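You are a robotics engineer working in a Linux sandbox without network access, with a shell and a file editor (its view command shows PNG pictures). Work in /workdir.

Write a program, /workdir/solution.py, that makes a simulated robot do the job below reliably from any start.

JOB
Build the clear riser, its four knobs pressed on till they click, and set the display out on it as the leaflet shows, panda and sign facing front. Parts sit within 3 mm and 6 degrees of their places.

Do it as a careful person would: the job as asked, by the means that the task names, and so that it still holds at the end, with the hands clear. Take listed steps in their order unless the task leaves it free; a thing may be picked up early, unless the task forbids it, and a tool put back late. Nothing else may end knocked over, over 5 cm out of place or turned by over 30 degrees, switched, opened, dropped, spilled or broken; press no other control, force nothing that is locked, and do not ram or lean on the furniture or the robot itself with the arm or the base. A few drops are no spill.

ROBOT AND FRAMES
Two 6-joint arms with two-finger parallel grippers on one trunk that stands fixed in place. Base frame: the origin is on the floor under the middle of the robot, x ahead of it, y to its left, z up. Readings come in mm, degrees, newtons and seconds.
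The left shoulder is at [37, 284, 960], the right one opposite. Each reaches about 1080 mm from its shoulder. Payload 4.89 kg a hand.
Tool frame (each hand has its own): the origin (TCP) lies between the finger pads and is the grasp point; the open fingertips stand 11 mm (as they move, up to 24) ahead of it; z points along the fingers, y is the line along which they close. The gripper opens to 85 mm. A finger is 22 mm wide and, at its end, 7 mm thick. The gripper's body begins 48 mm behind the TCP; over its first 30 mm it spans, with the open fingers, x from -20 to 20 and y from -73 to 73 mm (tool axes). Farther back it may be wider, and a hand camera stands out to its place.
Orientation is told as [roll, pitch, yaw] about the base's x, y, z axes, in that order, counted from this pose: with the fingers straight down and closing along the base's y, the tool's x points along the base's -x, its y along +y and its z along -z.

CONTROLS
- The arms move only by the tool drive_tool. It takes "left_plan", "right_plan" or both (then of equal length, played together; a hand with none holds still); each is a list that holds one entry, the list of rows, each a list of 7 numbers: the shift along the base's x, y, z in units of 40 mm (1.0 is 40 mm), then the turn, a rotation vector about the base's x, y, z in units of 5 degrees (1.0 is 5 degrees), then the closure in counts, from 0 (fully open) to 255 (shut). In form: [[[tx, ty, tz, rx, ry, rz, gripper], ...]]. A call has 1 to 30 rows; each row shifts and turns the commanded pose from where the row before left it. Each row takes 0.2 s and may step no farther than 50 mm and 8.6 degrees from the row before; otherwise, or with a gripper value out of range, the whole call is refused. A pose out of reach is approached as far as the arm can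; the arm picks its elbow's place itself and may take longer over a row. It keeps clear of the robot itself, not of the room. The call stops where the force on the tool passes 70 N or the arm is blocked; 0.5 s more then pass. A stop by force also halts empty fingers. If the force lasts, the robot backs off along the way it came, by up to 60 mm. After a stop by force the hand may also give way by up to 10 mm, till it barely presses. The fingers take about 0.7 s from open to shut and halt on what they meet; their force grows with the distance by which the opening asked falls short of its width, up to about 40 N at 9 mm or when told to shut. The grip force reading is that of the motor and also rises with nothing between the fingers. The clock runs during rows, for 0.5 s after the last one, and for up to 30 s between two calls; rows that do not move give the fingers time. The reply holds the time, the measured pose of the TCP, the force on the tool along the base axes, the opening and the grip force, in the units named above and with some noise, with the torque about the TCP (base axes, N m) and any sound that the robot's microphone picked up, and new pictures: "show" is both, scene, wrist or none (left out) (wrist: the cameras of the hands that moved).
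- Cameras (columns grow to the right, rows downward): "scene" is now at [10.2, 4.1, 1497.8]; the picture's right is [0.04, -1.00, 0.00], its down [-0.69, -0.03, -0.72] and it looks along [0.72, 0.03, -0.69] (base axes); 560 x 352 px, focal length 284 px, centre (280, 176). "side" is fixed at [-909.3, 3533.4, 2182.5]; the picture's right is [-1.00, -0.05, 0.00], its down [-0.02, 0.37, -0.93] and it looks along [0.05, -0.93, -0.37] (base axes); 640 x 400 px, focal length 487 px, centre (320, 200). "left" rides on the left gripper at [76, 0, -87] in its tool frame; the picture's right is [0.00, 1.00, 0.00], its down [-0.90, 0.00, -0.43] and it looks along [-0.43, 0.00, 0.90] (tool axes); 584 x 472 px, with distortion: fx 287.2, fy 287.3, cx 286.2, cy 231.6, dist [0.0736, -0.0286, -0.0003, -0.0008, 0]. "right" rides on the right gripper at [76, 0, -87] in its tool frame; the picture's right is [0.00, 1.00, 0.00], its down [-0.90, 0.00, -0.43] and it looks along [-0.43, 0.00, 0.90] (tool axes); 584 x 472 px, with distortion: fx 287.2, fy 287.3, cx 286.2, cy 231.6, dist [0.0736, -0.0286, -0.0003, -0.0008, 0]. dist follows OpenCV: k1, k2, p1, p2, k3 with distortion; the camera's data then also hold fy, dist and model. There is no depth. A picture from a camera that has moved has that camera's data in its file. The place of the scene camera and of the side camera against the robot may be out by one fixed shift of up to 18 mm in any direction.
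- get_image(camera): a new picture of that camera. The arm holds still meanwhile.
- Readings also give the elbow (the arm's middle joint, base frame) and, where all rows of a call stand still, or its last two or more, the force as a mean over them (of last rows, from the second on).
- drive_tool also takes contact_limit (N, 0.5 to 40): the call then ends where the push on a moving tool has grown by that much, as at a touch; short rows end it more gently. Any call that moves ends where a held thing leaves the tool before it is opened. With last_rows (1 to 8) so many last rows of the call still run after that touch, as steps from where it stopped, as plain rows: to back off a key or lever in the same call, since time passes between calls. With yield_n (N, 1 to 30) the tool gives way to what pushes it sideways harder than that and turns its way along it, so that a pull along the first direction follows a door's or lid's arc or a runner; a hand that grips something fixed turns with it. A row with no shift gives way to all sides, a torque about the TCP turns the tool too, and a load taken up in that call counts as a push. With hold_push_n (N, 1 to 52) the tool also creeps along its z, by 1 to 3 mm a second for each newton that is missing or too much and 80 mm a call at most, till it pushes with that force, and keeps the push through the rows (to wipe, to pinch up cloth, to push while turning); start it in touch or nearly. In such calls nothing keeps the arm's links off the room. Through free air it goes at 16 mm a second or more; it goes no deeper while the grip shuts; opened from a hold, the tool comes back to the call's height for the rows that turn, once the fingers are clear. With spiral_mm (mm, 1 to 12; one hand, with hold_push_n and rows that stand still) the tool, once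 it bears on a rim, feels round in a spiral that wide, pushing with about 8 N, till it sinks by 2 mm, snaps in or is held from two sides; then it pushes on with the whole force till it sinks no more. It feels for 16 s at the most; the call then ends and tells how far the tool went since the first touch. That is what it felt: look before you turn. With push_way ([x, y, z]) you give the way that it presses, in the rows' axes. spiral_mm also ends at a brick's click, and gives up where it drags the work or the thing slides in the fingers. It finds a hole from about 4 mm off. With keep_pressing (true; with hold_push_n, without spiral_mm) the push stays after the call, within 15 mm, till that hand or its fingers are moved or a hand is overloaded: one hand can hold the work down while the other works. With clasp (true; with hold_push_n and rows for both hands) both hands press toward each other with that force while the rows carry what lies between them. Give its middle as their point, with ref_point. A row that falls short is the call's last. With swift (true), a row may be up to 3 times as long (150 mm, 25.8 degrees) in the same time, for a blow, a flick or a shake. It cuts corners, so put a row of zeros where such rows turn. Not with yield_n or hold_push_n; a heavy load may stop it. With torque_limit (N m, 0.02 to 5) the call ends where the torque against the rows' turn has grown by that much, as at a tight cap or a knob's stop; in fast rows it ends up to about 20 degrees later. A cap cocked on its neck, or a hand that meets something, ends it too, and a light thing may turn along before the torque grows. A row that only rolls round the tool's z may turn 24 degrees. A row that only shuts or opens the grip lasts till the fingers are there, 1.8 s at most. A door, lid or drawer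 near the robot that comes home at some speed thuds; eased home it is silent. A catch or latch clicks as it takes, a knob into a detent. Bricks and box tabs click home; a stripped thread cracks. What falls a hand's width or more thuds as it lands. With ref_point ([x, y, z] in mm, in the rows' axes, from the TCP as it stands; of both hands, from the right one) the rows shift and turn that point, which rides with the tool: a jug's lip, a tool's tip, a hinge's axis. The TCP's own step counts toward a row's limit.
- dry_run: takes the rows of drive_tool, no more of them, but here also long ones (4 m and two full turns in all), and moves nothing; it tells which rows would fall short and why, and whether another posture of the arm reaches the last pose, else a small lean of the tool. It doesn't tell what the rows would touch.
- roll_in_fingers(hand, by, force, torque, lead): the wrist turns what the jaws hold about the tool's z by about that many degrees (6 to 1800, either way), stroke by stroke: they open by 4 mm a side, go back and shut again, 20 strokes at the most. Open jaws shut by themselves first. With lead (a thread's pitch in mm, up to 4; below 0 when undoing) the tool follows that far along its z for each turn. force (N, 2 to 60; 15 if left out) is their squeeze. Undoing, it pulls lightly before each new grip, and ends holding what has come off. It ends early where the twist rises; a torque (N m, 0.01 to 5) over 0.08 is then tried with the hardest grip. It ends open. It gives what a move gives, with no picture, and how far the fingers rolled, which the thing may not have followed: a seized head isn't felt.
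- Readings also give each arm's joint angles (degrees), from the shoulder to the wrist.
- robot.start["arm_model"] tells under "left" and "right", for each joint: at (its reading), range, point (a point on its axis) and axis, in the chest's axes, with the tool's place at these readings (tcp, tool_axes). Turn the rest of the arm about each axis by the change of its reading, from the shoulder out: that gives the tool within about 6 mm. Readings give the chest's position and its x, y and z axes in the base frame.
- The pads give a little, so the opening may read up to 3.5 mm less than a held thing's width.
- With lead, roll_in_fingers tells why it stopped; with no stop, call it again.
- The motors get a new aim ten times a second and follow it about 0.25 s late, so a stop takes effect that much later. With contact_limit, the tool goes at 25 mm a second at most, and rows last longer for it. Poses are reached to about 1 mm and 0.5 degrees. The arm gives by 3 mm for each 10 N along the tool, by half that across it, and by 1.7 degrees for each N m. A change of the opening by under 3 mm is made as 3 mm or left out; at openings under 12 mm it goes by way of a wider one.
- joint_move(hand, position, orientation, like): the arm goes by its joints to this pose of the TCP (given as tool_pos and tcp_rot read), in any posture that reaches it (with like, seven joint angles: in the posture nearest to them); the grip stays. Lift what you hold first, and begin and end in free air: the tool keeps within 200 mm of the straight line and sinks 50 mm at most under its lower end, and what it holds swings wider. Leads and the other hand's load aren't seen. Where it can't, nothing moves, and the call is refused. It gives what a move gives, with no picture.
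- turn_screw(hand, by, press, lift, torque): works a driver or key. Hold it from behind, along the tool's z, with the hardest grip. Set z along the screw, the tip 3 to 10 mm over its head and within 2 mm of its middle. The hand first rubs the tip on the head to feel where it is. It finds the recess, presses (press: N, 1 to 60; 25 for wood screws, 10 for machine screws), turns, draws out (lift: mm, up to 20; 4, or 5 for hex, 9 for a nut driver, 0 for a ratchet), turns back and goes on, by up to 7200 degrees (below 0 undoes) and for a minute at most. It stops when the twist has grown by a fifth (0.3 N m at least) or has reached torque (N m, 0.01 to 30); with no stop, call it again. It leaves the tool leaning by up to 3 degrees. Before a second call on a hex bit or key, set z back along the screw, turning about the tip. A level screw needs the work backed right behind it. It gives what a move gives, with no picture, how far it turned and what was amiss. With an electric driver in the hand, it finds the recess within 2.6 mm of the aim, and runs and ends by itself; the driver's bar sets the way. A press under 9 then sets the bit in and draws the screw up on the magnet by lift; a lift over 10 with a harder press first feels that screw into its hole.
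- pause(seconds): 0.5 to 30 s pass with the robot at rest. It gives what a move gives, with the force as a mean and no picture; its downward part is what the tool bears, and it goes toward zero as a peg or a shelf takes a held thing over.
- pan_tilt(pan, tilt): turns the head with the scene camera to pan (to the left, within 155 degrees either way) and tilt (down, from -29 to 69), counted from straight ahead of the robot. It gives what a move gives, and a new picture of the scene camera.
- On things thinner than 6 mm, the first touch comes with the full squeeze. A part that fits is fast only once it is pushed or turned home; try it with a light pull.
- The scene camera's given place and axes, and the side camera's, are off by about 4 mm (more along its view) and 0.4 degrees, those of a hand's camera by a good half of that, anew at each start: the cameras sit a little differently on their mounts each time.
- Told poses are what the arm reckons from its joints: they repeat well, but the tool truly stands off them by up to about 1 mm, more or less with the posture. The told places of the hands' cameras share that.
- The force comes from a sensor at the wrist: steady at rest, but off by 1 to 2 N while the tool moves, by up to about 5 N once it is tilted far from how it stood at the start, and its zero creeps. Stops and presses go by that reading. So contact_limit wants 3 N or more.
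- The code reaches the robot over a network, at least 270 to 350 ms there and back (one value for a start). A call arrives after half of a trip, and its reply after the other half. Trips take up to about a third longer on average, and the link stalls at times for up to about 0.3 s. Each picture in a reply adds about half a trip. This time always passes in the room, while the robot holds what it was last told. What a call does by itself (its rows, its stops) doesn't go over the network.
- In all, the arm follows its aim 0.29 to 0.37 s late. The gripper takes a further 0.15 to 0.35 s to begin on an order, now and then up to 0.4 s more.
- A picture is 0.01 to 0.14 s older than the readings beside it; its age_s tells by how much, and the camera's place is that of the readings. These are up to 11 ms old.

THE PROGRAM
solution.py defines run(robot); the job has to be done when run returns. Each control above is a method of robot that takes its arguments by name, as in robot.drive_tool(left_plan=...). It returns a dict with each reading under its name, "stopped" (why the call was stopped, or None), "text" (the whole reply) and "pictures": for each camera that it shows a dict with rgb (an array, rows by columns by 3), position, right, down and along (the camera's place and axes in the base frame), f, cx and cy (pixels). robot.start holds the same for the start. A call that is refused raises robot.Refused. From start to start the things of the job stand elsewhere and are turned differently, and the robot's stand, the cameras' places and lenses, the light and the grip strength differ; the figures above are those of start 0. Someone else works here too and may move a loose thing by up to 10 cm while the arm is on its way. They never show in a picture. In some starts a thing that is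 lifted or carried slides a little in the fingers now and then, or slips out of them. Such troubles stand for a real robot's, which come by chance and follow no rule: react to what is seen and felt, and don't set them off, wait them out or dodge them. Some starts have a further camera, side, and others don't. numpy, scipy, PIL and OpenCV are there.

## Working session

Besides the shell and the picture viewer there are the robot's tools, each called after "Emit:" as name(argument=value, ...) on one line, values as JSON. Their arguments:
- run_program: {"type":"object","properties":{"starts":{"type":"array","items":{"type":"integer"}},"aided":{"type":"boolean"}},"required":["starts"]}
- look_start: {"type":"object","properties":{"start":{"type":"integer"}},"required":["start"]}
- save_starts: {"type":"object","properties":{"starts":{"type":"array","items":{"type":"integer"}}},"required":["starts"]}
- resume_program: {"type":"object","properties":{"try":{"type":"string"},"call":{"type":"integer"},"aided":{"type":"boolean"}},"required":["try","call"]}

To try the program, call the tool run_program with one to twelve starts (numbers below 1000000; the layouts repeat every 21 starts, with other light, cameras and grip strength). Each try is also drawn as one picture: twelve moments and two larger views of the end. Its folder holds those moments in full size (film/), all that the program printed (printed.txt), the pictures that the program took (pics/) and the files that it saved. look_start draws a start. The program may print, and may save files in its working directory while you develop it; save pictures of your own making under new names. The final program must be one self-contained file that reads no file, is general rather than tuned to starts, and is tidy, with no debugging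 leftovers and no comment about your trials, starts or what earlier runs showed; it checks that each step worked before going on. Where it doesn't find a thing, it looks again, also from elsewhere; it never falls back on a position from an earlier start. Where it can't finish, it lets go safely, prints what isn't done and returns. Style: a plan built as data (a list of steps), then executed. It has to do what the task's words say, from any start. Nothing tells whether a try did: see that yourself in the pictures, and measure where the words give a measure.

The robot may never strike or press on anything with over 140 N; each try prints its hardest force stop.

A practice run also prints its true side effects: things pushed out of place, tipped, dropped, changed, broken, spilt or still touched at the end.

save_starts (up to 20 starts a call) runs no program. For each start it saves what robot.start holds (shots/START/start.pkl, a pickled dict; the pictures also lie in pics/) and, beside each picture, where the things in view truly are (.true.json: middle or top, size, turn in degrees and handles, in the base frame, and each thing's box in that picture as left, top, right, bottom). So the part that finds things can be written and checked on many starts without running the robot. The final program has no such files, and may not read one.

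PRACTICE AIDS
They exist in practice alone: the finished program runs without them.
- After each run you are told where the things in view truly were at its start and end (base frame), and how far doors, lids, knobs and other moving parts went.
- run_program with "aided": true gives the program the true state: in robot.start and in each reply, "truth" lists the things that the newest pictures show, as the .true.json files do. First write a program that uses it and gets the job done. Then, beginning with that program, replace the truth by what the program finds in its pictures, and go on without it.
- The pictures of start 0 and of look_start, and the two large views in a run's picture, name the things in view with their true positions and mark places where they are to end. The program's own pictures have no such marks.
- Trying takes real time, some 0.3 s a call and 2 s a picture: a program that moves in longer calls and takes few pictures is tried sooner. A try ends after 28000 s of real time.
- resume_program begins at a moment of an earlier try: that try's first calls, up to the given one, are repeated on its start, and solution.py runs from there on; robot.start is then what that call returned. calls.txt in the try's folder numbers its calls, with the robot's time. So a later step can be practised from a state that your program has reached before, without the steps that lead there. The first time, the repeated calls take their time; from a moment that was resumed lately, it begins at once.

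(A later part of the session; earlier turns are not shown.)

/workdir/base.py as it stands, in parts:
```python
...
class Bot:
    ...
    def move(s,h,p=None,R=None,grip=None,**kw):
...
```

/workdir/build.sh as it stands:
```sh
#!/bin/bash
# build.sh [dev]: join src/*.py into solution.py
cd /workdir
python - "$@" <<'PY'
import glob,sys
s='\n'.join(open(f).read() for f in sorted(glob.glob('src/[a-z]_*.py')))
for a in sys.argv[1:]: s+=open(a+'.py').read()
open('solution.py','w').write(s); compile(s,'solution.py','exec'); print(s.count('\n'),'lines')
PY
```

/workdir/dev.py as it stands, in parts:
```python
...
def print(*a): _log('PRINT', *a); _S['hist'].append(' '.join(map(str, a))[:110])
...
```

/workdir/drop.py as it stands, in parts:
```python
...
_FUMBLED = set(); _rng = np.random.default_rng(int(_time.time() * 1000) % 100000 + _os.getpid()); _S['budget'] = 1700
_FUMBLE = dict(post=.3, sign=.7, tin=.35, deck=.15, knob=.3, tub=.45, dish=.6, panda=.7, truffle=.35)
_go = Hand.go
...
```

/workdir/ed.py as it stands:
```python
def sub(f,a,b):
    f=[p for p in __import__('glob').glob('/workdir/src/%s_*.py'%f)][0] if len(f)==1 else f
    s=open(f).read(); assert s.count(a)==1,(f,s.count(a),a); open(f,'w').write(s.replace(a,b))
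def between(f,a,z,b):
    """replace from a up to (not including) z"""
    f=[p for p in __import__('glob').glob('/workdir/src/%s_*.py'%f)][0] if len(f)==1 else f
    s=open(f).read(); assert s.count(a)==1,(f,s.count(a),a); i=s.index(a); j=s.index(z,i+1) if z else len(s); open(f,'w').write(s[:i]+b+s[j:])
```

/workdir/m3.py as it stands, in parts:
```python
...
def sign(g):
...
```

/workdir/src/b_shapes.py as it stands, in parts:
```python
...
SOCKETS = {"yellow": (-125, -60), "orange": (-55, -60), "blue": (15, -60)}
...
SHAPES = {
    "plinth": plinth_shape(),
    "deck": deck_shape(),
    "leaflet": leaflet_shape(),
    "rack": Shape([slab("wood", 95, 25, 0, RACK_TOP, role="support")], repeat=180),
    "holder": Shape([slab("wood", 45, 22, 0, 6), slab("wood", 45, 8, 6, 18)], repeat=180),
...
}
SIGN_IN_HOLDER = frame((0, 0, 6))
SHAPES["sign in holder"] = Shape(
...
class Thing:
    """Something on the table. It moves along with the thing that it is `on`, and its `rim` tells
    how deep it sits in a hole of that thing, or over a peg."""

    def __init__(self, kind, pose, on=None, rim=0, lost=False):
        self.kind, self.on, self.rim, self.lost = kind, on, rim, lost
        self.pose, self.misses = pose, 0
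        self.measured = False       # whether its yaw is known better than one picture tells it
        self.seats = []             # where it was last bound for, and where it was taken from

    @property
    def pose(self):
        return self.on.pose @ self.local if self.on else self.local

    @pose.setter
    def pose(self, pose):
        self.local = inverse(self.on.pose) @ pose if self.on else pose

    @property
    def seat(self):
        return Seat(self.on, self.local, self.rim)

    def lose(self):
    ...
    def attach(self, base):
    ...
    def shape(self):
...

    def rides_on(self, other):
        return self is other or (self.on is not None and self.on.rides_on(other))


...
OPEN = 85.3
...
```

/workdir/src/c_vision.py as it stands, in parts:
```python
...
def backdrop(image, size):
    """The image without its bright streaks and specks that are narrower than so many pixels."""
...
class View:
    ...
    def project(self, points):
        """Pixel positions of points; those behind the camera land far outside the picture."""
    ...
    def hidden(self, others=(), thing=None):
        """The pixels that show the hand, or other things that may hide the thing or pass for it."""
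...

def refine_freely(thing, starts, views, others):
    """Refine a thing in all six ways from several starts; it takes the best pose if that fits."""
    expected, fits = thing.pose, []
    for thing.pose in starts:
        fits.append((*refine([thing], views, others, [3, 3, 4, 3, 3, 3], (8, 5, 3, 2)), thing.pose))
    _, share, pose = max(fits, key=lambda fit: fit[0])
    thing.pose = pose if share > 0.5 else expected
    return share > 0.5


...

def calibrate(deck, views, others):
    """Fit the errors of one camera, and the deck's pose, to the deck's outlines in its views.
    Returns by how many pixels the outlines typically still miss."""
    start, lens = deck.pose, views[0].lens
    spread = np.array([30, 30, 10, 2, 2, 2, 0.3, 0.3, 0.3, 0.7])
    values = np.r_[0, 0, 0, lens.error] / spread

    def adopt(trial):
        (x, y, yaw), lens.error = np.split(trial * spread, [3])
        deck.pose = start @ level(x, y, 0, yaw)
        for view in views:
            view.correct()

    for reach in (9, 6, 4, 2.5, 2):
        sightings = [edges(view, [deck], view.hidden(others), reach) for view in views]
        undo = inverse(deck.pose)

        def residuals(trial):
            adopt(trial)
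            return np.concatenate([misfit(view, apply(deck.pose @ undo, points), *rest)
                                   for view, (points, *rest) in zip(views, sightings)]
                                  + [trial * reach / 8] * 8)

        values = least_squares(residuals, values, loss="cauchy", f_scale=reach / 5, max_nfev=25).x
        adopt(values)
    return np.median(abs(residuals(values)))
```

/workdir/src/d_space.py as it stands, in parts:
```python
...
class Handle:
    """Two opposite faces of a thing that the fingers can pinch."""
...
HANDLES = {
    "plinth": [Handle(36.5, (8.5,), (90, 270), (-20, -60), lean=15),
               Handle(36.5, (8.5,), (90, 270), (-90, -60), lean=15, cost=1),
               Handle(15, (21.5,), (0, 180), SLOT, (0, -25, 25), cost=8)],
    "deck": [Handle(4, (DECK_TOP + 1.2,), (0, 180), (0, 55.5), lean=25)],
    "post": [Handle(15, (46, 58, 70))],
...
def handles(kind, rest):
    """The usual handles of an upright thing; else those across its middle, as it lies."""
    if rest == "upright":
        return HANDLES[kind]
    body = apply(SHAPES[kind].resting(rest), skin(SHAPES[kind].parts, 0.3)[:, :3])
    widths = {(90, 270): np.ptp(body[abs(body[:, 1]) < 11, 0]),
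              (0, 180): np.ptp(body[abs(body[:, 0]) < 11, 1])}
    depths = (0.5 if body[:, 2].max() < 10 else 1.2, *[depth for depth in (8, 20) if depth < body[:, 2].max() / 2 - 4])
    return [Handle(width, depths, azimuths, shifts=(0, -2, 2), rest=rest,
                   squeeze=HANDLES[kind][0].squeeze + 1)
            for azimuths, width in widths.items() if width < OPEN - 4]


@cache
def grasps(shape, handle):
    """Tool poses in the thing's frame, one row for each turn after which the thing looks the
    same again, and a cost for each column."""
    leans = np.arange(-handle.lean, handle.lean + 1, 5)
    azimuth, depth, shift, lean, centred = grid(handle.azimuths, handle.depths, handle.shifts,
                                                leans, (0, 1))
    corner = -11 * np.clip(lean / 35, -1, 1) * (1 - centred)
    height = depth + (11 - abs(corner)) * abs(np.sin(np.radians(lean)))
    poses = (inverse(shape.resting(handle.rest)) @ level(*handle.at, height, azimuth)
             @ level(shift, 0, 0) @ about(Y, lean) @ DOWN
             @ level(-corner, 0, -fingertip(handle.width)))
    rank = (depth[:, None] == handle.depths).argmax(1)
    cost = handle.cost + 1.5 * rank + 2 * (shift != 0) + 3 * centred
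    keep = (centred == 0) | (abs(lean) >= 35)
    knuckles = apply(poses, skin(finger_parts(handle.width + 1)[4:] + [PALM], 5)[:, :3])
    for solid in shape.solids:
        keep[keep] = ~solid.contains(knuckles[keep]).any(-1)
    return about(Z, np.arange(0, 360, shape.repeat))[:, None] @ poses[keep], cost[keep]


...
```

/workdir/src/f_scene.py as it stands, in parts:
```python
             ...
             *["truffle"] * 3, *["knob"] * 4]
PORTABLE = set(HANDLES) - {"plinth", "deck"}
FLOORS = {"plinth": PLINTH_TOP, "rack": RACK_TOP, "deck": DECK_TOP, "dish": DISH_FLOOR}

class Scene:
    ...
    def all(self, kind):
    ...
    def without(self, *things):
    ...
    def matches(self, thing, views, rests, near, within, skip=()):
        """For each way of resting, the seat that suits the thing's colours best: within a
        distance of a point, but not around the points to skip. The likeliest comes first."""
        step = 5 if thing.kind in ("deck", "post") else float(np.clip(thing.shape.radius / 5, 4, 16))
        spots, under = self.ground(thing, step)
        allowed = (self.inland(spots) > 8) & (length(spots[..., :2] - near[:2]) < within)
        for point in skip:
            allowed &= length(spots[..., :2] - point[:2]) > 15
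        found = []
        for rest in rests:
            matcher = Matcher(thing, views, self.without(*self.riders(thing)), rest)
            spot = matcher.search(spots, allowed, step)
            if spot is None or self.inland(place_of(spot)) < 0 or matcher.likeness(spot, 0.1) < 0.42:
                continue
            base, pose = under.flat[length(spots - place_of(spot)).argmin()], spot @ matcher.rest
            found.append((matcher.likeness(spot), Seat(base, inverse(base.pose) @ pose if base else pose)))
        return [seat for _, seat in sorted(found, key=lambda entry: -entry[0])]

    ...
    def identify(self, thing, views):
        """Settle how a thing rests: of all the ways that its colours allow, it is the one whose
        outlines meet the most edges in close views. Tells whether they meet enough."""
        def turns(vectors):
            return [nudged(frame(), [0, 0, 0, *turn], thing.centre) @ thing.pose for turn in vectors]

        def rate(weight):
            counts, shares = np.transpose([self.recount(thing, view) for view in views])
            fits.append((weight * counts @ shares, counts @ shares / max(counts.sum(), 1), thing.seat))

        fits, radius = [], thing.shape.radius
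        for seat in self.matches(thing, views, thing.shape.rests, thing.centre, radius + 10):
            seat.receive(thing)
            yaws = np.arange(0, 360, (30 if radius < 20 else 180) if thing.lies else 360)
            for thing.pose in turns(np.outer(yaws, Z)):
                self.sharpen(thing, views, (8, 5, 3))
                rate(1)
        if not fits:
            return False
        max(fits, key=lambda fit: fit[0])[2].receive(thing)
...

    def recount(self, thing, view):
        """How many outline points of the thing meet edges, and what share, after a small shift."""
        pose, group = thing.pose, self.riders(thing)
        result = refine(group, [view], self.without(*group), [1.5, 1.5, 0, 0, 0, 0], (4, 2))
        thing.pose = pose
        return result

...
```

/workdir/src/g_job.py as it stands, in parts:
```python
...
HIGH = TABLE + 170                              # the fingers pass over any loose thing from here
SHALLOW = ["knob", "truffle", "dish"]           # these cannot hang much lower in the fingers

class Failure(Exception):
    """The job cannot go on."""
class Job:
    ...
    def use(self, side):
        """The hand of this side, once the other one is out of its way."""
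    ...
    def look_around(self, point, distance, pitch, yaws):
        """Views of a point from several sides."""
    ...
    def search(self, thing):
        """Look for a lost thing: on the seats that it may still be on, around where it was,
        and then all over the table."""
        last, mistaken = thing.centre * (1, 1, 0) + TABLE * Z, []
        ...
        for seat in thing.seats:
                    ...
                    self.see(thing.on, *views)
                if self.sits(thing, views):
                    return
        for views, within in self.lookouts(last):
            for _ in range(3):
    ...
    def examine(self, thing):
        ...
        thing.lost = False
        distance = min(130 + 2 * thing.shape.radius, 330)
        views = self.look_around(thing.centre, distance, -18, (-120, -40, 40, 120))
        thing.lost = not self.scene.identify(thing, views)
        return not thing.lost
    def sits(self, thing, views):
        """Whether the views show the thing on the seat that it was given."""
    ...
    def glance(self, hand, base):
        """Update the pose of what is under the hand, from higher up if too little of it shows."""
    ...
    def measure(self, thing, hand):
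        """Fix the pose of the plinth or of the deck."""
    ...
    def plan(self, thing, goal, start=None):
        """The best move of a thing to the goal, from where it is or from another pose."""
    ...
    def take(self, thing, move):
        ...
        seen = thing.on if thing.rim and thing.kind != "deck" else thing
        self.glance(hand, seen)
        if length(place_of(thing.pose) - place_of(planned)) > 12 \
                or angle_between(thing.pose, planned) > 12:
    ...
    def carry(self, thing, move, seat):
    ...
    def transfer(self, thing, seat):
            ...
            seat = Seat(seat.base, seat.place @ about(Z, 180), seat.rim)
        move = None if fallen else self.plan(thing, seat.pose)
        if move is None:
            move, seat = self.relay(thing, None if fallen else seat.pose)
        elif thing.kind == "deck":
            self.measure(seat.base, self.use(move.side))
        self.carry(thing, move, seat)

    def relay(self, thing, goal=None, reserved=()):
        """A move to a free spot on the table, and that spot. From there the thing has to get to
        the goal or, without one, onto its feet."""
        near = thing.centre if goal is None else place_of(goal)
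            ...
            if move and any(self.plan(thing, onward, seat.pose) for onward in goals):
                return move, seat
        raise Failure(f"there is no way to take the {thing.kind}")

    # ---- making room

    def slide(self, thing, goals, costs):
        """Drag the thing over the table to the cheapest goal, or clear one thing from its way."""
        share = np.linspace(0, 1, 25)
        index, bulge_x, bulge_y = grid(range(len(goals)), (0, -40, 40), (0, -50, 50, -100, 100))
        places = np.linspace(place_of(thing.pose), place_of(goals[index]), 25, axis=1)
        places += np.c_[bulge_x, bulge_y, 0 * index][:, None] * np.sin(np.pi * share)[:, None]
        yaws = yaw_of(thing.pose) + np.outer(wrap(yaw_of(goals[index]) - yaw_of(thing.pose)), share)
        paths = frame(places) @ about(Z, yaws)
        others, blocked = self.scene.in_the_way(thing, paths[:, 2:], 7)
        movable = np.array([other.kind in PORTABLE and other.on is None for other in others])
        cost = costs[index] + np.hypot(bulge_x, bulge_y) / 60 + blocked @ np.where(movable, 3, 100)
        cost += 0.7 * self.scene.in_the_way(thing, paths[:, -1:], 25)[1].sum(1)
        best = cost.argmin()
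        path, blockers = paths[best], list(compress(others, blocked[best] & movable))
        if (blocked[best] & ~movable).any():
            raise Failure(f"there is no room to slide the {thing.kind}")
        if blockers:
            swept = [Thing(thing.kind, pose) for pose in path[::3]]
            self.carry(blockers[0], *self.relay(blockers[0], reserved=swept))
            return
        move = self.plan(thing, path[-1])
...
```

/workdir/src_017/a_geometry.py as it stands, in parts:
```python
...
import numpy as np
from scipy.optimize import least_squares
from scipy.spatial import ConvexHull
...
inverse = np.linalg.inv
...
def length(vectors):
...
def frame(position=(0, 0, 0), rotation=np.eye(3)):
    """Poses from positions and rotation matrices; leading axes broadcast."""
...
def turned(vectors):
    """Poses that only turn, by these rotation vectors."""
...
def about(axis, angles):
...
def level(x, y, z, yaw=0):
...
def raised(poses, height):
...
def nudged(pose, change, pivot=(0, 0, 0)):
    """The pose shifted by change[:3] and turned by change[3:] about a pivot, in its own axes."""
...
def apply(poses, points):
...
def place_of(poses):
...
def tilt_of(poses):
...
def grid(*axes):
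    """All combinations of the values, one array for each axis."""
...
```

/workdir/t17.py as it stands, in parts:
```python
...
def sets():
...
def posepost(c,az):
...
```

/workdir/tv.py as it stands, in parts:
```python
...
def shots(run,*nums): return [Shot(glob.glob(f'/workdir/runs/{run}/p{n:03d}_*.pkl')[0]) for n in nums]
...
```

View /workdir/v/a.png

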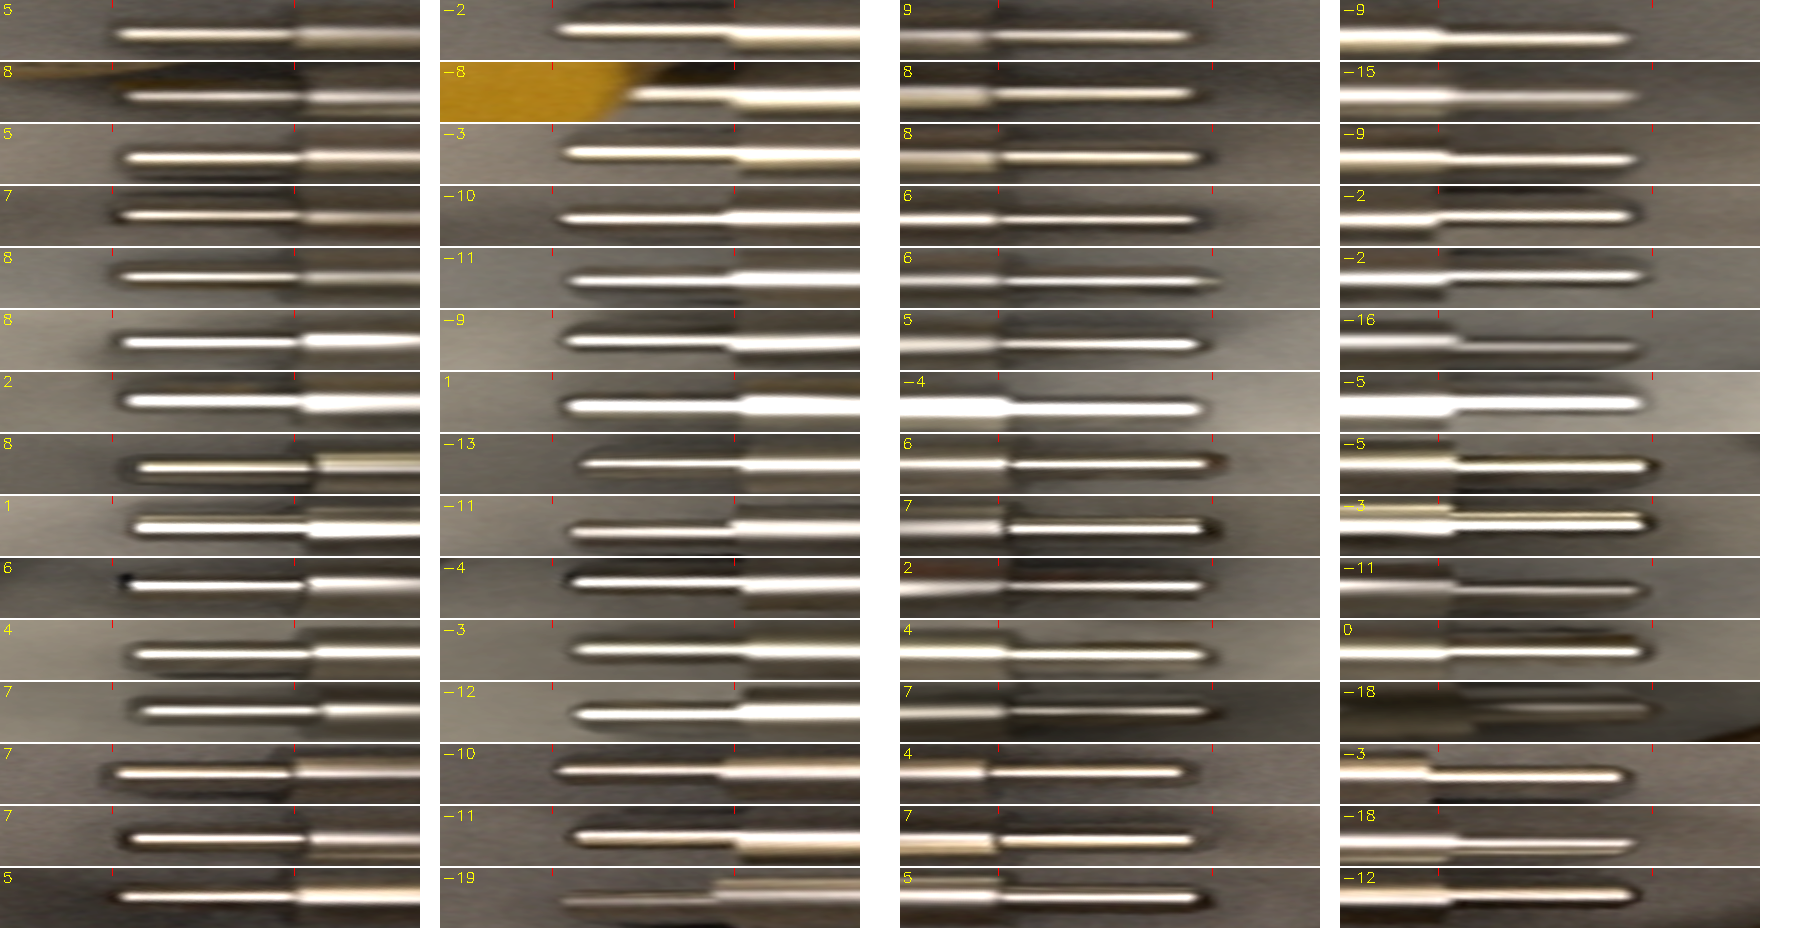

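```bash
cd /workdir && cat > t21.py <<'E'
from t19 import *
def read_post(post, views, others):
    """Fit a lying post by its gleam, for it mirrors the table and its outline hardly shows.
    Its peg is the end whose gleam reaches farther beyond the shoulder. Tells if it is there."""
    sights = [np.float32(~view.hidden(others, post)) for view in views]
    shades = [np.log(view.rgb.mean(-1) + 8) for view in views]
    gleams = [cv2.GaussianBlur((shade - backdrop(shade, 25)) * sight, (0, 0), 2)
              for shade, sight in zip(shades, sights)]

    def seen(images, poses, points):
        world = apply(poses, points)
        return np.array([cv2.remap(image, np.float32(view.project(world)), None, cv2.INTER_LINEAR)
                         for view, image in zip(views, images)])

    # Poses about the middle of its barrel, with z along it and -x upward.
    middle = frame((0, 0, 55.5))
    pose, along = post.pose @ middle, np.linspace(-53, 53, 23)
    line = np.c_[np.where(abs(along) < 42, -3.7, -1.8), 0 * along, along]
    up, side, turn, tilt = grid(range(0, 25, 3), range(-12, 13, 2), range(-12, 13, 2), range(-18, 19, 3))
    poses = pose @ level(-up, side, 0) @ turned(np.c_[turn, tilt, 0 * up])
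    best = (seen(gleams, poses, line).mean((0, 2)) * (1 - 0.004 * (up + abs(tilt)))).argmax()
    pose = poses[best]
    up, side, turn, tilt = grid(*np.outer([up[best]+abs(tilt[best])>0,1,1,up[best]+abs(tilt[best])>0],np.linspace(-1.5,1.5,5)))
    poses = pose @ level(-up, side, 0) @ turned(np.c_[turn, tilt, 0 * up])
    shine=seen(gleams, poses, line).mean((0, 2)); pose=poses[shine.argmax()]
    shifts = np.arange(-25, 25, 0.1)
    poses = pose @ level(0, 0, shifts)
    def step(radius, at, angles):
        arc = np.c_[-radius * np.cos(np.radians(angles)), radius * np.sin(np.radians(angles)), np.full(len(angles), at)]
        d=np.sign(at)*DZ*Z
        return (seen(shades, poses, arc - d) - seen(shades, poses, arc + d)) * seen(sights, poses, arc)
    tips = sum(step(3.6, at, np.arange(-40, 41, 10)).clip(min=0).mean((0, 2)) for at in (-55.55, 55.55))
    shoulders = sum(abs(step(7.5, at, np.arange(-50, 51, 10))).mean((0, 2)) for at in (-42.5, 42.5))
    k=(tips*cv2.dilate(shoulders[None],np.ones((1,31)))[0]).argmax(); lo=max(k-18,0); j=lo+shoulders[lo:k+19].argmax()
    post.pose = poses[j] @ about(X, 180 * (k < j)) @ inverse(middle)
    return (k-j)/10, tips[k], shoulders[j], shine.max()
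DZ=.8
def trial(run,ns,c,az,k,rng,P0=None):
    S=shots(run,*ns); V=[s.view for s in S]; sc=S[-1].scene; c=np.array(c,float); P=posepost(c,az)
    t=min(sc.all('post'),key=lambda t:length(t.centre-c)); t.attach(None); t.rim=0; t.lost=False
    t.pose=nudged(frame(),[*rng.normal(0,3,2),0,0,0,rng.normal(0,3)+180*k],c)@P
    t0=time.time(); res=read_post(t,V,[o for o in sc.without(t) if o.kind!='leaflet']); m=inverse(P)@t.pose; e=apply(m,[t.shape.middle])[0]-t.shape.middle
    return '%s e%s a%.1f d %.1f tips %.2f sh %.2f shine %.2f %.1fs'%('OK ' if m[2,2]>0 else 'BAD',e.round(1),min(tilt_of(m),180-tilt_of(m)),*res,time.time()-t0)
if __name__=='__main__':
    rng=np.random.default_rng(0)
    for i,(run,ns,c,az) in enumerate(sets()): print(run[4:],trial(run,ns[3:],c,az,i%2,rng))
    print('leaflet, true:',trial('021_start9',(40,41,42,43),(1048,275,747),88,0,rng))
    for run,ns,c,az in [('021_start2',(36,37,38,39),(1033,215,747),90),('021_start7',(36,37,38,39),(1060,130,747),95),('021_start10',(36,37,38,39),(1036,160,747),90),('021_start13',(66,67,68,69),(1056,225,747),100),('021_start16',(41,42,43,44),(1015,130,747),86),('021_start6',(38,39,40,41),(1019,415,747),90)]:
        print('false',trial(run,ns,c,az,0,rng))
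E
python t21.py
```

```text
start0 OK  e[ 0.   1.5 -0.3] a0.7 d 0.8 tips 0.38 sh 0.31 shine 0.71 0.2s
start0 OK  e[0.  0.7 0. ] a0.2 d -0.6 tips 0.26 sh 0.19 shine 0.65 0.1s
start10 OK  e[0.  0.3 0.3] a0.6 d 0.8 tips 0.38 sh 0.32 shine 0.84 0.1s
start10 BAD e[-0.   0.3 24.5] a0.1 d 0.0 tips 0.59 sh 0.35 shine 0.82 0.1s
start2 OK  e[ 0.  -0.1  0.6] a0.3 d 0.6 tips 0.28 sh 0.32 shine 0.72 0.1s
start2 OK  e[0.  0.7 0.2] a0.3 d -0.9 tips 0.35 sh 0.35 shine 0.75 0.1s
start2 OK  e[0.  1.  0.3] a0.4 d 1.0 tips 0.39 sh 0.37 shine 0.67 0.1s
start6 OK  e[ 0.  -0.2  1.2] a0.2 d -0.6 tips 0.48 sh 0.41 shine 0.73 0.1s
start6 OK  e[ 0.  -0.2  0.8] a0.2 d 0.7 tips 0.53 sh 0.41 shine 0.70 0.1s
start6 OK  e[ 0.  -0.2  0.5] a0.7 d -1.0 tips 0.47 sh 0.32 shine 0.74 0.1s
start7 OK  e[0.  0.3 0.8] a0.3 d 0.7 tips 0.32 sh 0.37 shine 0.75 0.1s
start7 OK  e[ 0.  -0.4  1.2] a0.2 d -0.8 tips 0.33 sh 0.43 shine 0.76 0.1s
start9 OK  e[ 0.  -0.5 -0.6] a0.4 d 0.7 tips 0.36 sh 0.37 shine 0.74 0.1s
start9 OK  e[0.  1.5 0.6] a0.5 d -0.9 tips 0.36 sh 0.36 shine 0.76 0.1s
start9 OK  e[ 0.  -0.9 -0. ] a0.0 d 0.7 tips 0.54 sh 0.45 shine 0.81 0.1s
leaflet, true: BAD e[0.  1.7 0. ] a0.1 d -0.3 tips 0.30 sh 0.23 shine 0.59 0.1s
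false BAD e[ -1.4 -18.8  -2.1] a7.2 d -1.7 tips 0.01 sh 0.04 shine 0.32 0.1s
false OK  e[ -0.    8.9 -24.5] a4.7 d 1.3 tips 0.01 sh 0.02 shine 0.49 0.1s
false OK  e[ -7.7  -9.  -12.4] a0.9 d 0.1 tips 0.01 sh 0.05 shine 0.19 0.1s
false OK  e[ -0.    6.3 -19.2] a2.0 d 1.8 tips 0.14 sh 0.05 shine 0.56 0.1s
false OK  e[  0.   -3.5 -12. ] a2.0 d 1.8 tips 0.23 sh 0.05 shine 0.46 0.1s
false BAD e[ 0.  -1.3 -8.1] a8.8 d -0.1 tips 0.04 sh 0.03 shine 0.39 0.1s
```

```bash
cd /workdir && python - <<'E'
from ed import *
sub('a','from scipy.optimize','from scipy.ndimage import map_coordinates\nfrom scipy.optimize')
sub('c','''def calibrate(deck, views, others):''','''def read_post(post, views, others):
    """Fit a lying post by its gleam, for it mirrors the table and its outline hardly shows. Its
    peg is the end that gleams farther beyond the shoulder. Tells whether it is a post at all."""
    sights = [np.float32(~view.hidden(others, post)) for view in views]
    shades = [np.log(view.rgb.mean(-1) + 8) for view in views]
    gleams = [cv2.GaussianBlur((shade - backdrop(shade, 25)) * sight, (0, 0), 2)
              for shade, sight in zip(shades, sights)]

    def seen(images, poses, points):
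        pixels = [view.project(apply(poses, points)).T[::-1] for view in views]
        return np.array([map_coordinates(*pair, order=1).T for pair in zip(images, pixels)])

    def shine(poses, along=np.linspace(-53, 53, 23)):
        line = np.c_[np.where(abs(along) < 42, -3.7, -1.8), 0 * along, along]
        return seen(gleams, poses, line).mean((0, 2))

    def steps(poses, radius, along):
        angles, out = np.radians(np.arange(-45, 46, 10)), 0.8 * np.sign(along) * Z
        arc = np.c_[-radius * np.cos(angles), radius * np.sin(angles), 0 * angles + along]
        fall = seen(shades, poses, arc - out) - seen(shades, poses, arc + out)
        return fall * seen(sights, poses, arc)

    # These poses lie in the middle of its barrel, with z along it and -x upward.
    middle = frame(55.5 * Z)
    pose, propped = post.pose @ middle, True
    for count, step in ((7, 2), (2, 0.7)):
        span = np.arange(-count, count + 1) * step
        side, turn, up, tilt = grid(span, span, *[1.5 * span if propped else 0] * 2)
        poses = pose @ level(-up, side, 0) @ turned(np.c_[turn, tilt, 0 * up])
        best = (shine(poses) * (1 - 0.004 * (abs(up) + abs(tilt)))).argmax()
        pose, propped = poses[best], up[best] or tilt[best]
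    poses = pose @ level(0, 0, np.arange(-30, 30, 0.1))
    best = (shine(poses, np.r_[-54:-42, 43:55]) - shine(poses, np.r_[-70:-58, 59:71])).argmax()
    poses = poses[max(best - 50, 0):best + 50]
    tips = sum(steps(poses, 3.6, end).clip(min=0).mean((0, 2)) for end in (-55.5, 55.5))
    shoulders = sum(abs(steps(poses, 7.5, end)).mean((0, 2)) for end in (-42.5, 42.5))
    shoulders *= abs(np.arange(len(poses)) - tips.argmax()) < 18
    pose = poses[shoulders.argmax()] @ about(X, 180 * (tips.argmax() < shoulders.argmax()))
    post.pose = pose @ inverse(middle)
    return min(tips.max(), shoulders.max()) > 0.12 and shine(pose[None])[0] > 0.4


def calibrate(deck, views, others):''')
sub('f','''            allowed &= length(spots[..., :2] - point[:2]) > 15''','''            allowed &= length(spots[..., :2] - point[:2]) > (45 if thing.kind == "post" else 15)''')
sub('f','''        fits, radius = [], thing.shape.radius
''','''        if thing.kind == "post":
            return read_post(thing, views, [other for other in self.without(thing)
                                            if other.kind != "leaflet"])
        fits, radius = [], thing.shape.radius
''')
sub('f','''    def recount(self''','''    def stuck(self, thing, views):
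        """Whether the views show the thing aslant in the mouth of its hole; if so, update its pose."""
        seat = thing.pose
        tilt, azimuth = grid((8, 16, 24), range(0, 360, 30))
        starts = raised(seat, thing.rim - 4) @ turned(tilt[:, None] * about(Z, azimuth)[:, :3, 0])
        fitted = refine_freely(thing, starts, views, self.without(thing), 0.6)
        return fitted and length(place_of(thing.pose) - place_of(seat)) < thing.rim + 5

    def recount(self''')
sub('c','def refine_freely(thing, starts, views, others):','def refine_freely(thing, starts, views, others, least=0.5):')
sub('c','''    thing.pose = pose if share > 0.5 else expected
    return share > 0.5''','''    thing.pose = pose if share > least else expected
    return share > least''')
sub('g','''                if self.sits(thing, views):
                    return
''','''                if self.sits(thing, views) or thing.kind in PEGS and self.scene.stuck(thing, views):
                    thing.lost = False
                    return
''')
sub('g','''        distance = min(130 + 2 * thing.shape.radius, 330)
        views = self.look_around(thing.centre, distance, -18, (-120, -40, 40, 120))
''','''        stance = (170, 0) if thing.kind == "post" else (min(130 + 2 * thing.shape.radius, 330), -18)
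        views = self.look_around(thing.centre, *stance, (-120, -40, 40, 120))
''')
sub('g','''SHALLOW = [''','''PEGS = ["post", *[f"{colour} tin" for colour in SOCKETS]]     # these can stick in their holes
SHALLOW = [''')
sub('g','''        self.glance(hand, seen)
        if length''','''        if seen.kind != "post":             # a lying post hardly shows from here
            self.glance(hand, seen)
        if length''')
between('g','''        move = None if fallen else self.plan(thing, seat.pose)''','''    def relay(self''','''        move = None if fallen else self.plan(thing, seat.pose)
        if move and thing.kind == "deck":
            self.measure(seat.base, self.use(move.side))
        way = (move, seat) if move else self.relay(thing, None if fallen else seat.pose)
        if way:
            self.carry(thing, *way)
        else:
            self.clear_around(thing)

''')
sub('g','''        """A move to a free spot on the table, and that spot. From there the thing has to get to
        the goal or, without one, onto its feet."""''','''        """A move to a free spot on the table, and that spot; or None. From there the thing has
        to get to the goal or, without one, onto its feet."""''')
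sub('g','''                return move, seat
        raise Failure(f"there is no way to take the {thing.kind}")

    # ---- making room
''','''                return move, seat
        return None

    # ---- making room

    def clear(self, blockers, room):
        """Carry the first of the blockers that can be taken out of the room that a thing needs."""
        for blocker in blockers:
            if way := self.relay(blocker, reserved=room):
                self.carry(blocker, *way)
                return
        raise Failure(f"there is no way to get at the {room[0].kind}")

    def clear_around(self, thing):
        """Make room for the fingers by moving the nearest loose thing."""
        gaps = {other: length(other.centre - thing.centre) - other.shape.radius - thing.shape.radius
                for other in self.scene.without(thing) if other.loose}
        room = [Thing(thing.kind, pose) for pose in level(*grid((-50, 50), (-50, 50), 0)) @ thing.pose]
        self.clear([other for other in sorted(gaps, key=gaps.get) if gaps[other] < 45], room)
''')
sub('g','''other.kind in PORTABLE and other.on is None for other in others''','''other.loose for other in others''')
sub('g','''            swept = [Thing(thing.kind, pose) for pose in path[::3]]
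            self.carry(blockers[0], *self.relay(blockers[0], reserved=swept))
''','''            self.clear(blockers, [Thing(thing.kind, pose) for pose in path[::3]])
''')
sub('b','''    def rides_on(self, other):''','''    @property
    def loose(self):
        return self.kind in PORTABLE and self.on is None

    def rides_on(self, other):''')
sub('f','''PORTABLE = set(HANDLES) - {"plinth", "deck"}
''','')
sub('b','''SIGN_IN_HOLDER = frame''','''PORTABLE = set(SHAPES) - {"plinth", "deck", "leaflet", "rack", "holder"}
SIGN_IN_HOLDER = frame''')
between('d','''    widths = {(90, 270)''','''@cache
def grasps''','''    height = body[:, 2].max()
    depths = (0.5 if height < 10 else 1.2, *[depth for depth in (8, 20) if depth < height / 2 - 4])
    found = []
    for azimuths, (along, across) in {(0, 180): body.T[:2], (90, 270): body.T[1::-1]}.items():
        width, slack = np.ptp(across[abs(along) < 11]), max(np.ptp(along) / 2 - 40, 2)
        if width < OPEN - 4:
            found.append(Handle(width, depths, azimuths, shifts=(0, -slack, slack), rest=rest,
                                squeeze=HANDLES[kind][0].squeeze + 1))
    return found


''')
E
cat > t23.py <<'E'
from t19 import *
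def trial(run,ns,c,az,k,rng):
    S=shots(run,*ns); V=[s.view for s in S]; sc=S[-1].scene; c=np.array(c,float); P=posepost(c,az)
    t=min(sc.all('post'),key=lambda t:length(t.centre-c)); t.attach(None); t.rim=0; t.lost=False
    t.pose=nudged(frame(),[*rng.normal(0,4,2),20*(rng.random()<.3),0,0,rng.normal(0,4)+180*k],c)@P
    t0=time.time(); res=sc.identify(t,V); m=inverse(P)@t.pose; e=apply(m,[t.shape.middle])[0]-t.shape.middle
    return '%s %s e%s a%.1f %.1fs'%(res,'OK ' if m[2,2]>0 else 'BAD',e.round(1),min(tilt_of(m),180-tilt_of(m)),time.time()-t0)
rng=np.random.default_rng(1)
for i,(run,ns,c,az) in enumerate(sets()): print(run[4:],trial(run,ns[3:],c,az,i%2,rng),'|',trial(run,ns[3:],c,az,1-i%2,rng))
for run,ns,c,az in [('021_start9',(40,41,42,43),(1048,275,747),88),('021_start2',(36,37,38,39),(1033,215,747),90),('021_start10',(36,37,38,39),(1036,160,747),90),('021_start13',(66,67,68,69),(1056,225,747),100),('021_start16',(41,42,43,44),(1015,130,747),86)]:
    print('leaflet',trial(run,ns,c,az,0,rng))
for run,ns in (('021_start6',(33,34)),('021_start0',(33,34)),('021_start13',(59,60)),('021_start13',(61,62))):
    S=shots(run,*ns); sc=S[-1].scene; t=[t for t in sc.all('post') if t.lost][0]; t0=time.time()
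    r=sc.stuck(t,[s.view for s in S]); print(run,r,t.centre,tilt_of(t.pose),'%.1fs'%(time.time()-t0))
E
python t23.py
```

```text
start0 True OK  e[ 0.9  1.2 -0.3] a1.3 1.0s | True OK  e[ 0.   1.2 -0.2] a1.0 0.9s
start0 False OK  e[ 0.   0.9 13.3] a0.5 0.7s | False OK  e[ 0.   1.  13.3] a0.2 0.7s
start10 True OK  e[1.  0.7 0.2] a1.0 0.8s | True OK  e[0.9 0.3 0.3] a0.7 0.7s
start10 True OK  e[0.  0.8 0.1] a0.3 0.7s | True OK  e[1.  0.3 0.1] a0.3 0.8s
start2 True OK  e[0.  0.4 0.6] a0.0 0.8s | True OK  e[1.  0.1 0.5] a0.4 0.7s
start2 True OK  e[1.  0.4 0.2] a0.2 0.8s | True OK  e[0.  0.9 0.2] a0.0 0.8s
start2 True OK  e[2.  0.8 0.5] a0.0 0.7s | True OK  e[1.  1.  0.5] a0.4 0.7s
start6 True OK  e[ 0.  -0.1  1.1] a0.0 0.7s | True OK  e[ 0.  -0.3  1.2] a0.3 0.7s
start6 True OK  e[ 0.  -0.1  0.8] a0.3 0.8s | True OK  e[ 0.  -0.1  0.7] a0.5 0.8s
start6 True OK  e[ 1.  -0.2  0.5] a0.3 0.8s | True OK  e[ 0.  -0.   0.5] a0.2 0.8s
start7 True OK  e[1.  0.5 0.8] a0.5 0.8s | True OK  e[1.  0.6 0.8] a0.0 0.7s
start7 True OK  e[-0.  -0.1  1.1] a0.4 0.7s | True OK  e[ 0.  -0.1  1.1] a0.3 0.8s
start9 True OK  e[ 0.  -0.6 -0.5] a0.0 0.8s | True OK  e[ 0.  -0.4 -0.5] a0.0 0.8s
start9 True OK  e[1.  1.3 0.5] a0.1 0.8s | True OK  e[1.  1.3 0.5] a0.1 0.8s
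start9 True OK  e[ 1.  -0.5 -0. ] a0.1 0.8s | True OK  e[ 0.  -0.4 -0. ] a0.0 0.9s
leaflet True BAD e[ 0.   1.6 -0. ] a0.2 0.9s
leaflet False BAD e[  1.  -23.6 -34.7] a6.4 0.6s
leaflet False OK  e[ -3.  -11.   25.3] a0.8 0.7s
leaflet False OK  e[ -0.    6.2 -19.2] a2.1 0.8s
leaflet False OK  e[ 0.  -4.3 18.4] a1.8 0.8s
021_start6 True [935.6 245.6 804.8] 18.903375934950827 2.7s
021_start0 False [956.6 358.  801.6] 1.2074182697257333e-06 2.5s
021_start13 False [876.5 141.1 803.6] 0.0 2.7s
021_start13 False [910.  230.5 801.6] 1.4787793334710982e-06 2.4s
```

```bash
cd /workdir && python - <<'E'
from ed import *
sub('c','(shade - backdrop(shade, 25)) * sight','(shade - backdrop(shade, 25) - 0.3) * sight')
sub('c','(shine(poses) * (1 - 0.004 * (abs(up) + abs(tilt)))).argmax()','(shine(poses) - 0.003 * (abs(up) + abs(tilt))).argmax()')
sub('c','shine(pose[None])[0] > 0.4','shine(pose[None])[0] > 0.1')
sub('c','(shine(poses, np.r_[-54:-42, 43:55]) - shine(poses, np.r_[-70:-58, 59:71])).argmax()','(shine(poses, np.r_[-54:-44, 45:55]) - shine(poses, np.r_[-63:-57, 58:64])).argmax()')
E
python t23.py | cut -c1-110 | head -20
```

```text
start0 True OK  e[ 0.9  1.2 -0.3] a1.3 0.9s | True OK  e[ 0.   1.2 -0.2] a1.0 0.7s
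start0 False OK  e[ 0.   0.9 13.3] a0.5 0.7s | False OK  e[ 0.   1.  13.2] a0.3 0.7s
start10 True OK  e[1.  0.7 0.2] a1.0 0.7s | True OK  e[0.9 0.3 0.3] a0.7 0.8s
start10 True OK  e[0.  0.8 0.1] a0.3 0.6s | True OK  e[1.  0.3 0.1] a0.3 0.7s
start2 True OK  e[0.  0.4 0.6] a0.0 0.8s | True OK  e[1.  0.1 0.5] a0.4 0.7s
start2 True OK  e[1.  0.4 0.2] a0.2 0.7s | True OK  e[0.  0.9 0.2] a0.0 0.7s
start2 True OK  e[2.  0.8 0.5] a0.0 0.7s | True OK  e[1.  1.  0.5] a0.4 0.7s
start6 True OK  e[ 0.  -0.1  1.1] a0.0 0.7s | True OK  e[ 0.  -0.3  1.2] a0.3 0.8s
start6 True OK  e[ 0.  -0.1  0.8] a0.3 0.8s | True OK  e[ 0.  -0.1  0.7] a0.5 0.9s
start6 True OK  e[ 1.  -0.2  0.5] a0.3 1.2s | True OK  e[ 0.  -0.   0.5] a0.2 1.0s
start7 True OK  e[1.  0.5 0.8] a0.5 0.7s | True OK  e[1.  0.6 0.8] a0.0 0.8s
start7 True OK  e[-0.  -0.1  1.1] a0.4 0.7s | True OK  e[ 0.  -0.1  1.1] a0.3 0.7s
start9 True OK  e[ 0.  -0.6 -0.5] a0.0 0.8s | True OK  e[ 0.  -0.4 -0.5] a0.0 0.8s
start9 True OK  e[1.  1.3 0.5] a0.1 0.8s | True OK  e[1.  1.3 0.5] a0.1 0.8s
start9 True OK  e[ 1.  -0.5 -0. ] a0.1 0.8s | True OK  e[ 0.  -0.4 -0. ] a0.0 0.7s
leaflet True BAD e[ 0.   1.6 -0. ] a0.2 0.7s
leaflet False BAD e[ -2.  -22.2 -34. ] a6.4 0.6s
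leaflet False OK  e[ -3.  -11.   25.3] a0.8 0.6s
leaflet False OK  e[ -0.    6.2 -19.2] a2.1 0.6s
leaflet False OK  e[ 0.  -4.3 18.4] a1.8 0.9s
```

```bash
cd /workdir && python - <<'E'
from ed import *
sub('c','def shine(poses, along=np.linspace(-53, 53, 23)):','def shine(poses, along=np.linspace(-53, 53, 23), most=np.inf):')
sub('c','return seen(gleams, poses, line).mean((0, 2))','return seen(gleams, poses, line).clip(max=most).mean((0, 2))')
sub('c','''    best = (shine(poses, np.r_[-54:-44, 45:55]) - shine(poses, np.r_[-63:-57, 58:64])).argmax()
''','''    inside, beyond = np.r_[-54:-44, 45:55], np.r_[-63:-57, 58:64]
    best = (shine(poses, inside, 0.1) - shine(poses, beyond, 0.1)).argmax()
''')
E
python t23.py | cut -c1-110 | head -20 | awk '{print}' | grep -vE "^start[0-9]+ True OK  e\[[ -]*[012]\.[0-9]? +-?[01]\.[0-9]? +-?[01]\.[0-9]? ?\].*\| True OK "
```

```text
leaflet True BAD e[ 0.   1.6 -0. ] a0.2 0.5s
leaflet False BAD e[ -2.  -22.2 -34. ] a6.4 0.8s
leaflet False OK  e[ -3.  -11.   25.3] a0.8 0.9s
leaflet False OK  e[ -0.    6.2 -19.2] a2.1 0.6s
leaflet False OK  e[  0.   -3.4 -11.6] a1.8 0.7s
```

```bash
cd /workdir && sed -i 's/_FUMBLE = dict(post=.3/_FUMBLE = dict(post=.15/' drop.py && ./build.sh dev drop
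```

```text
2090 lines
```

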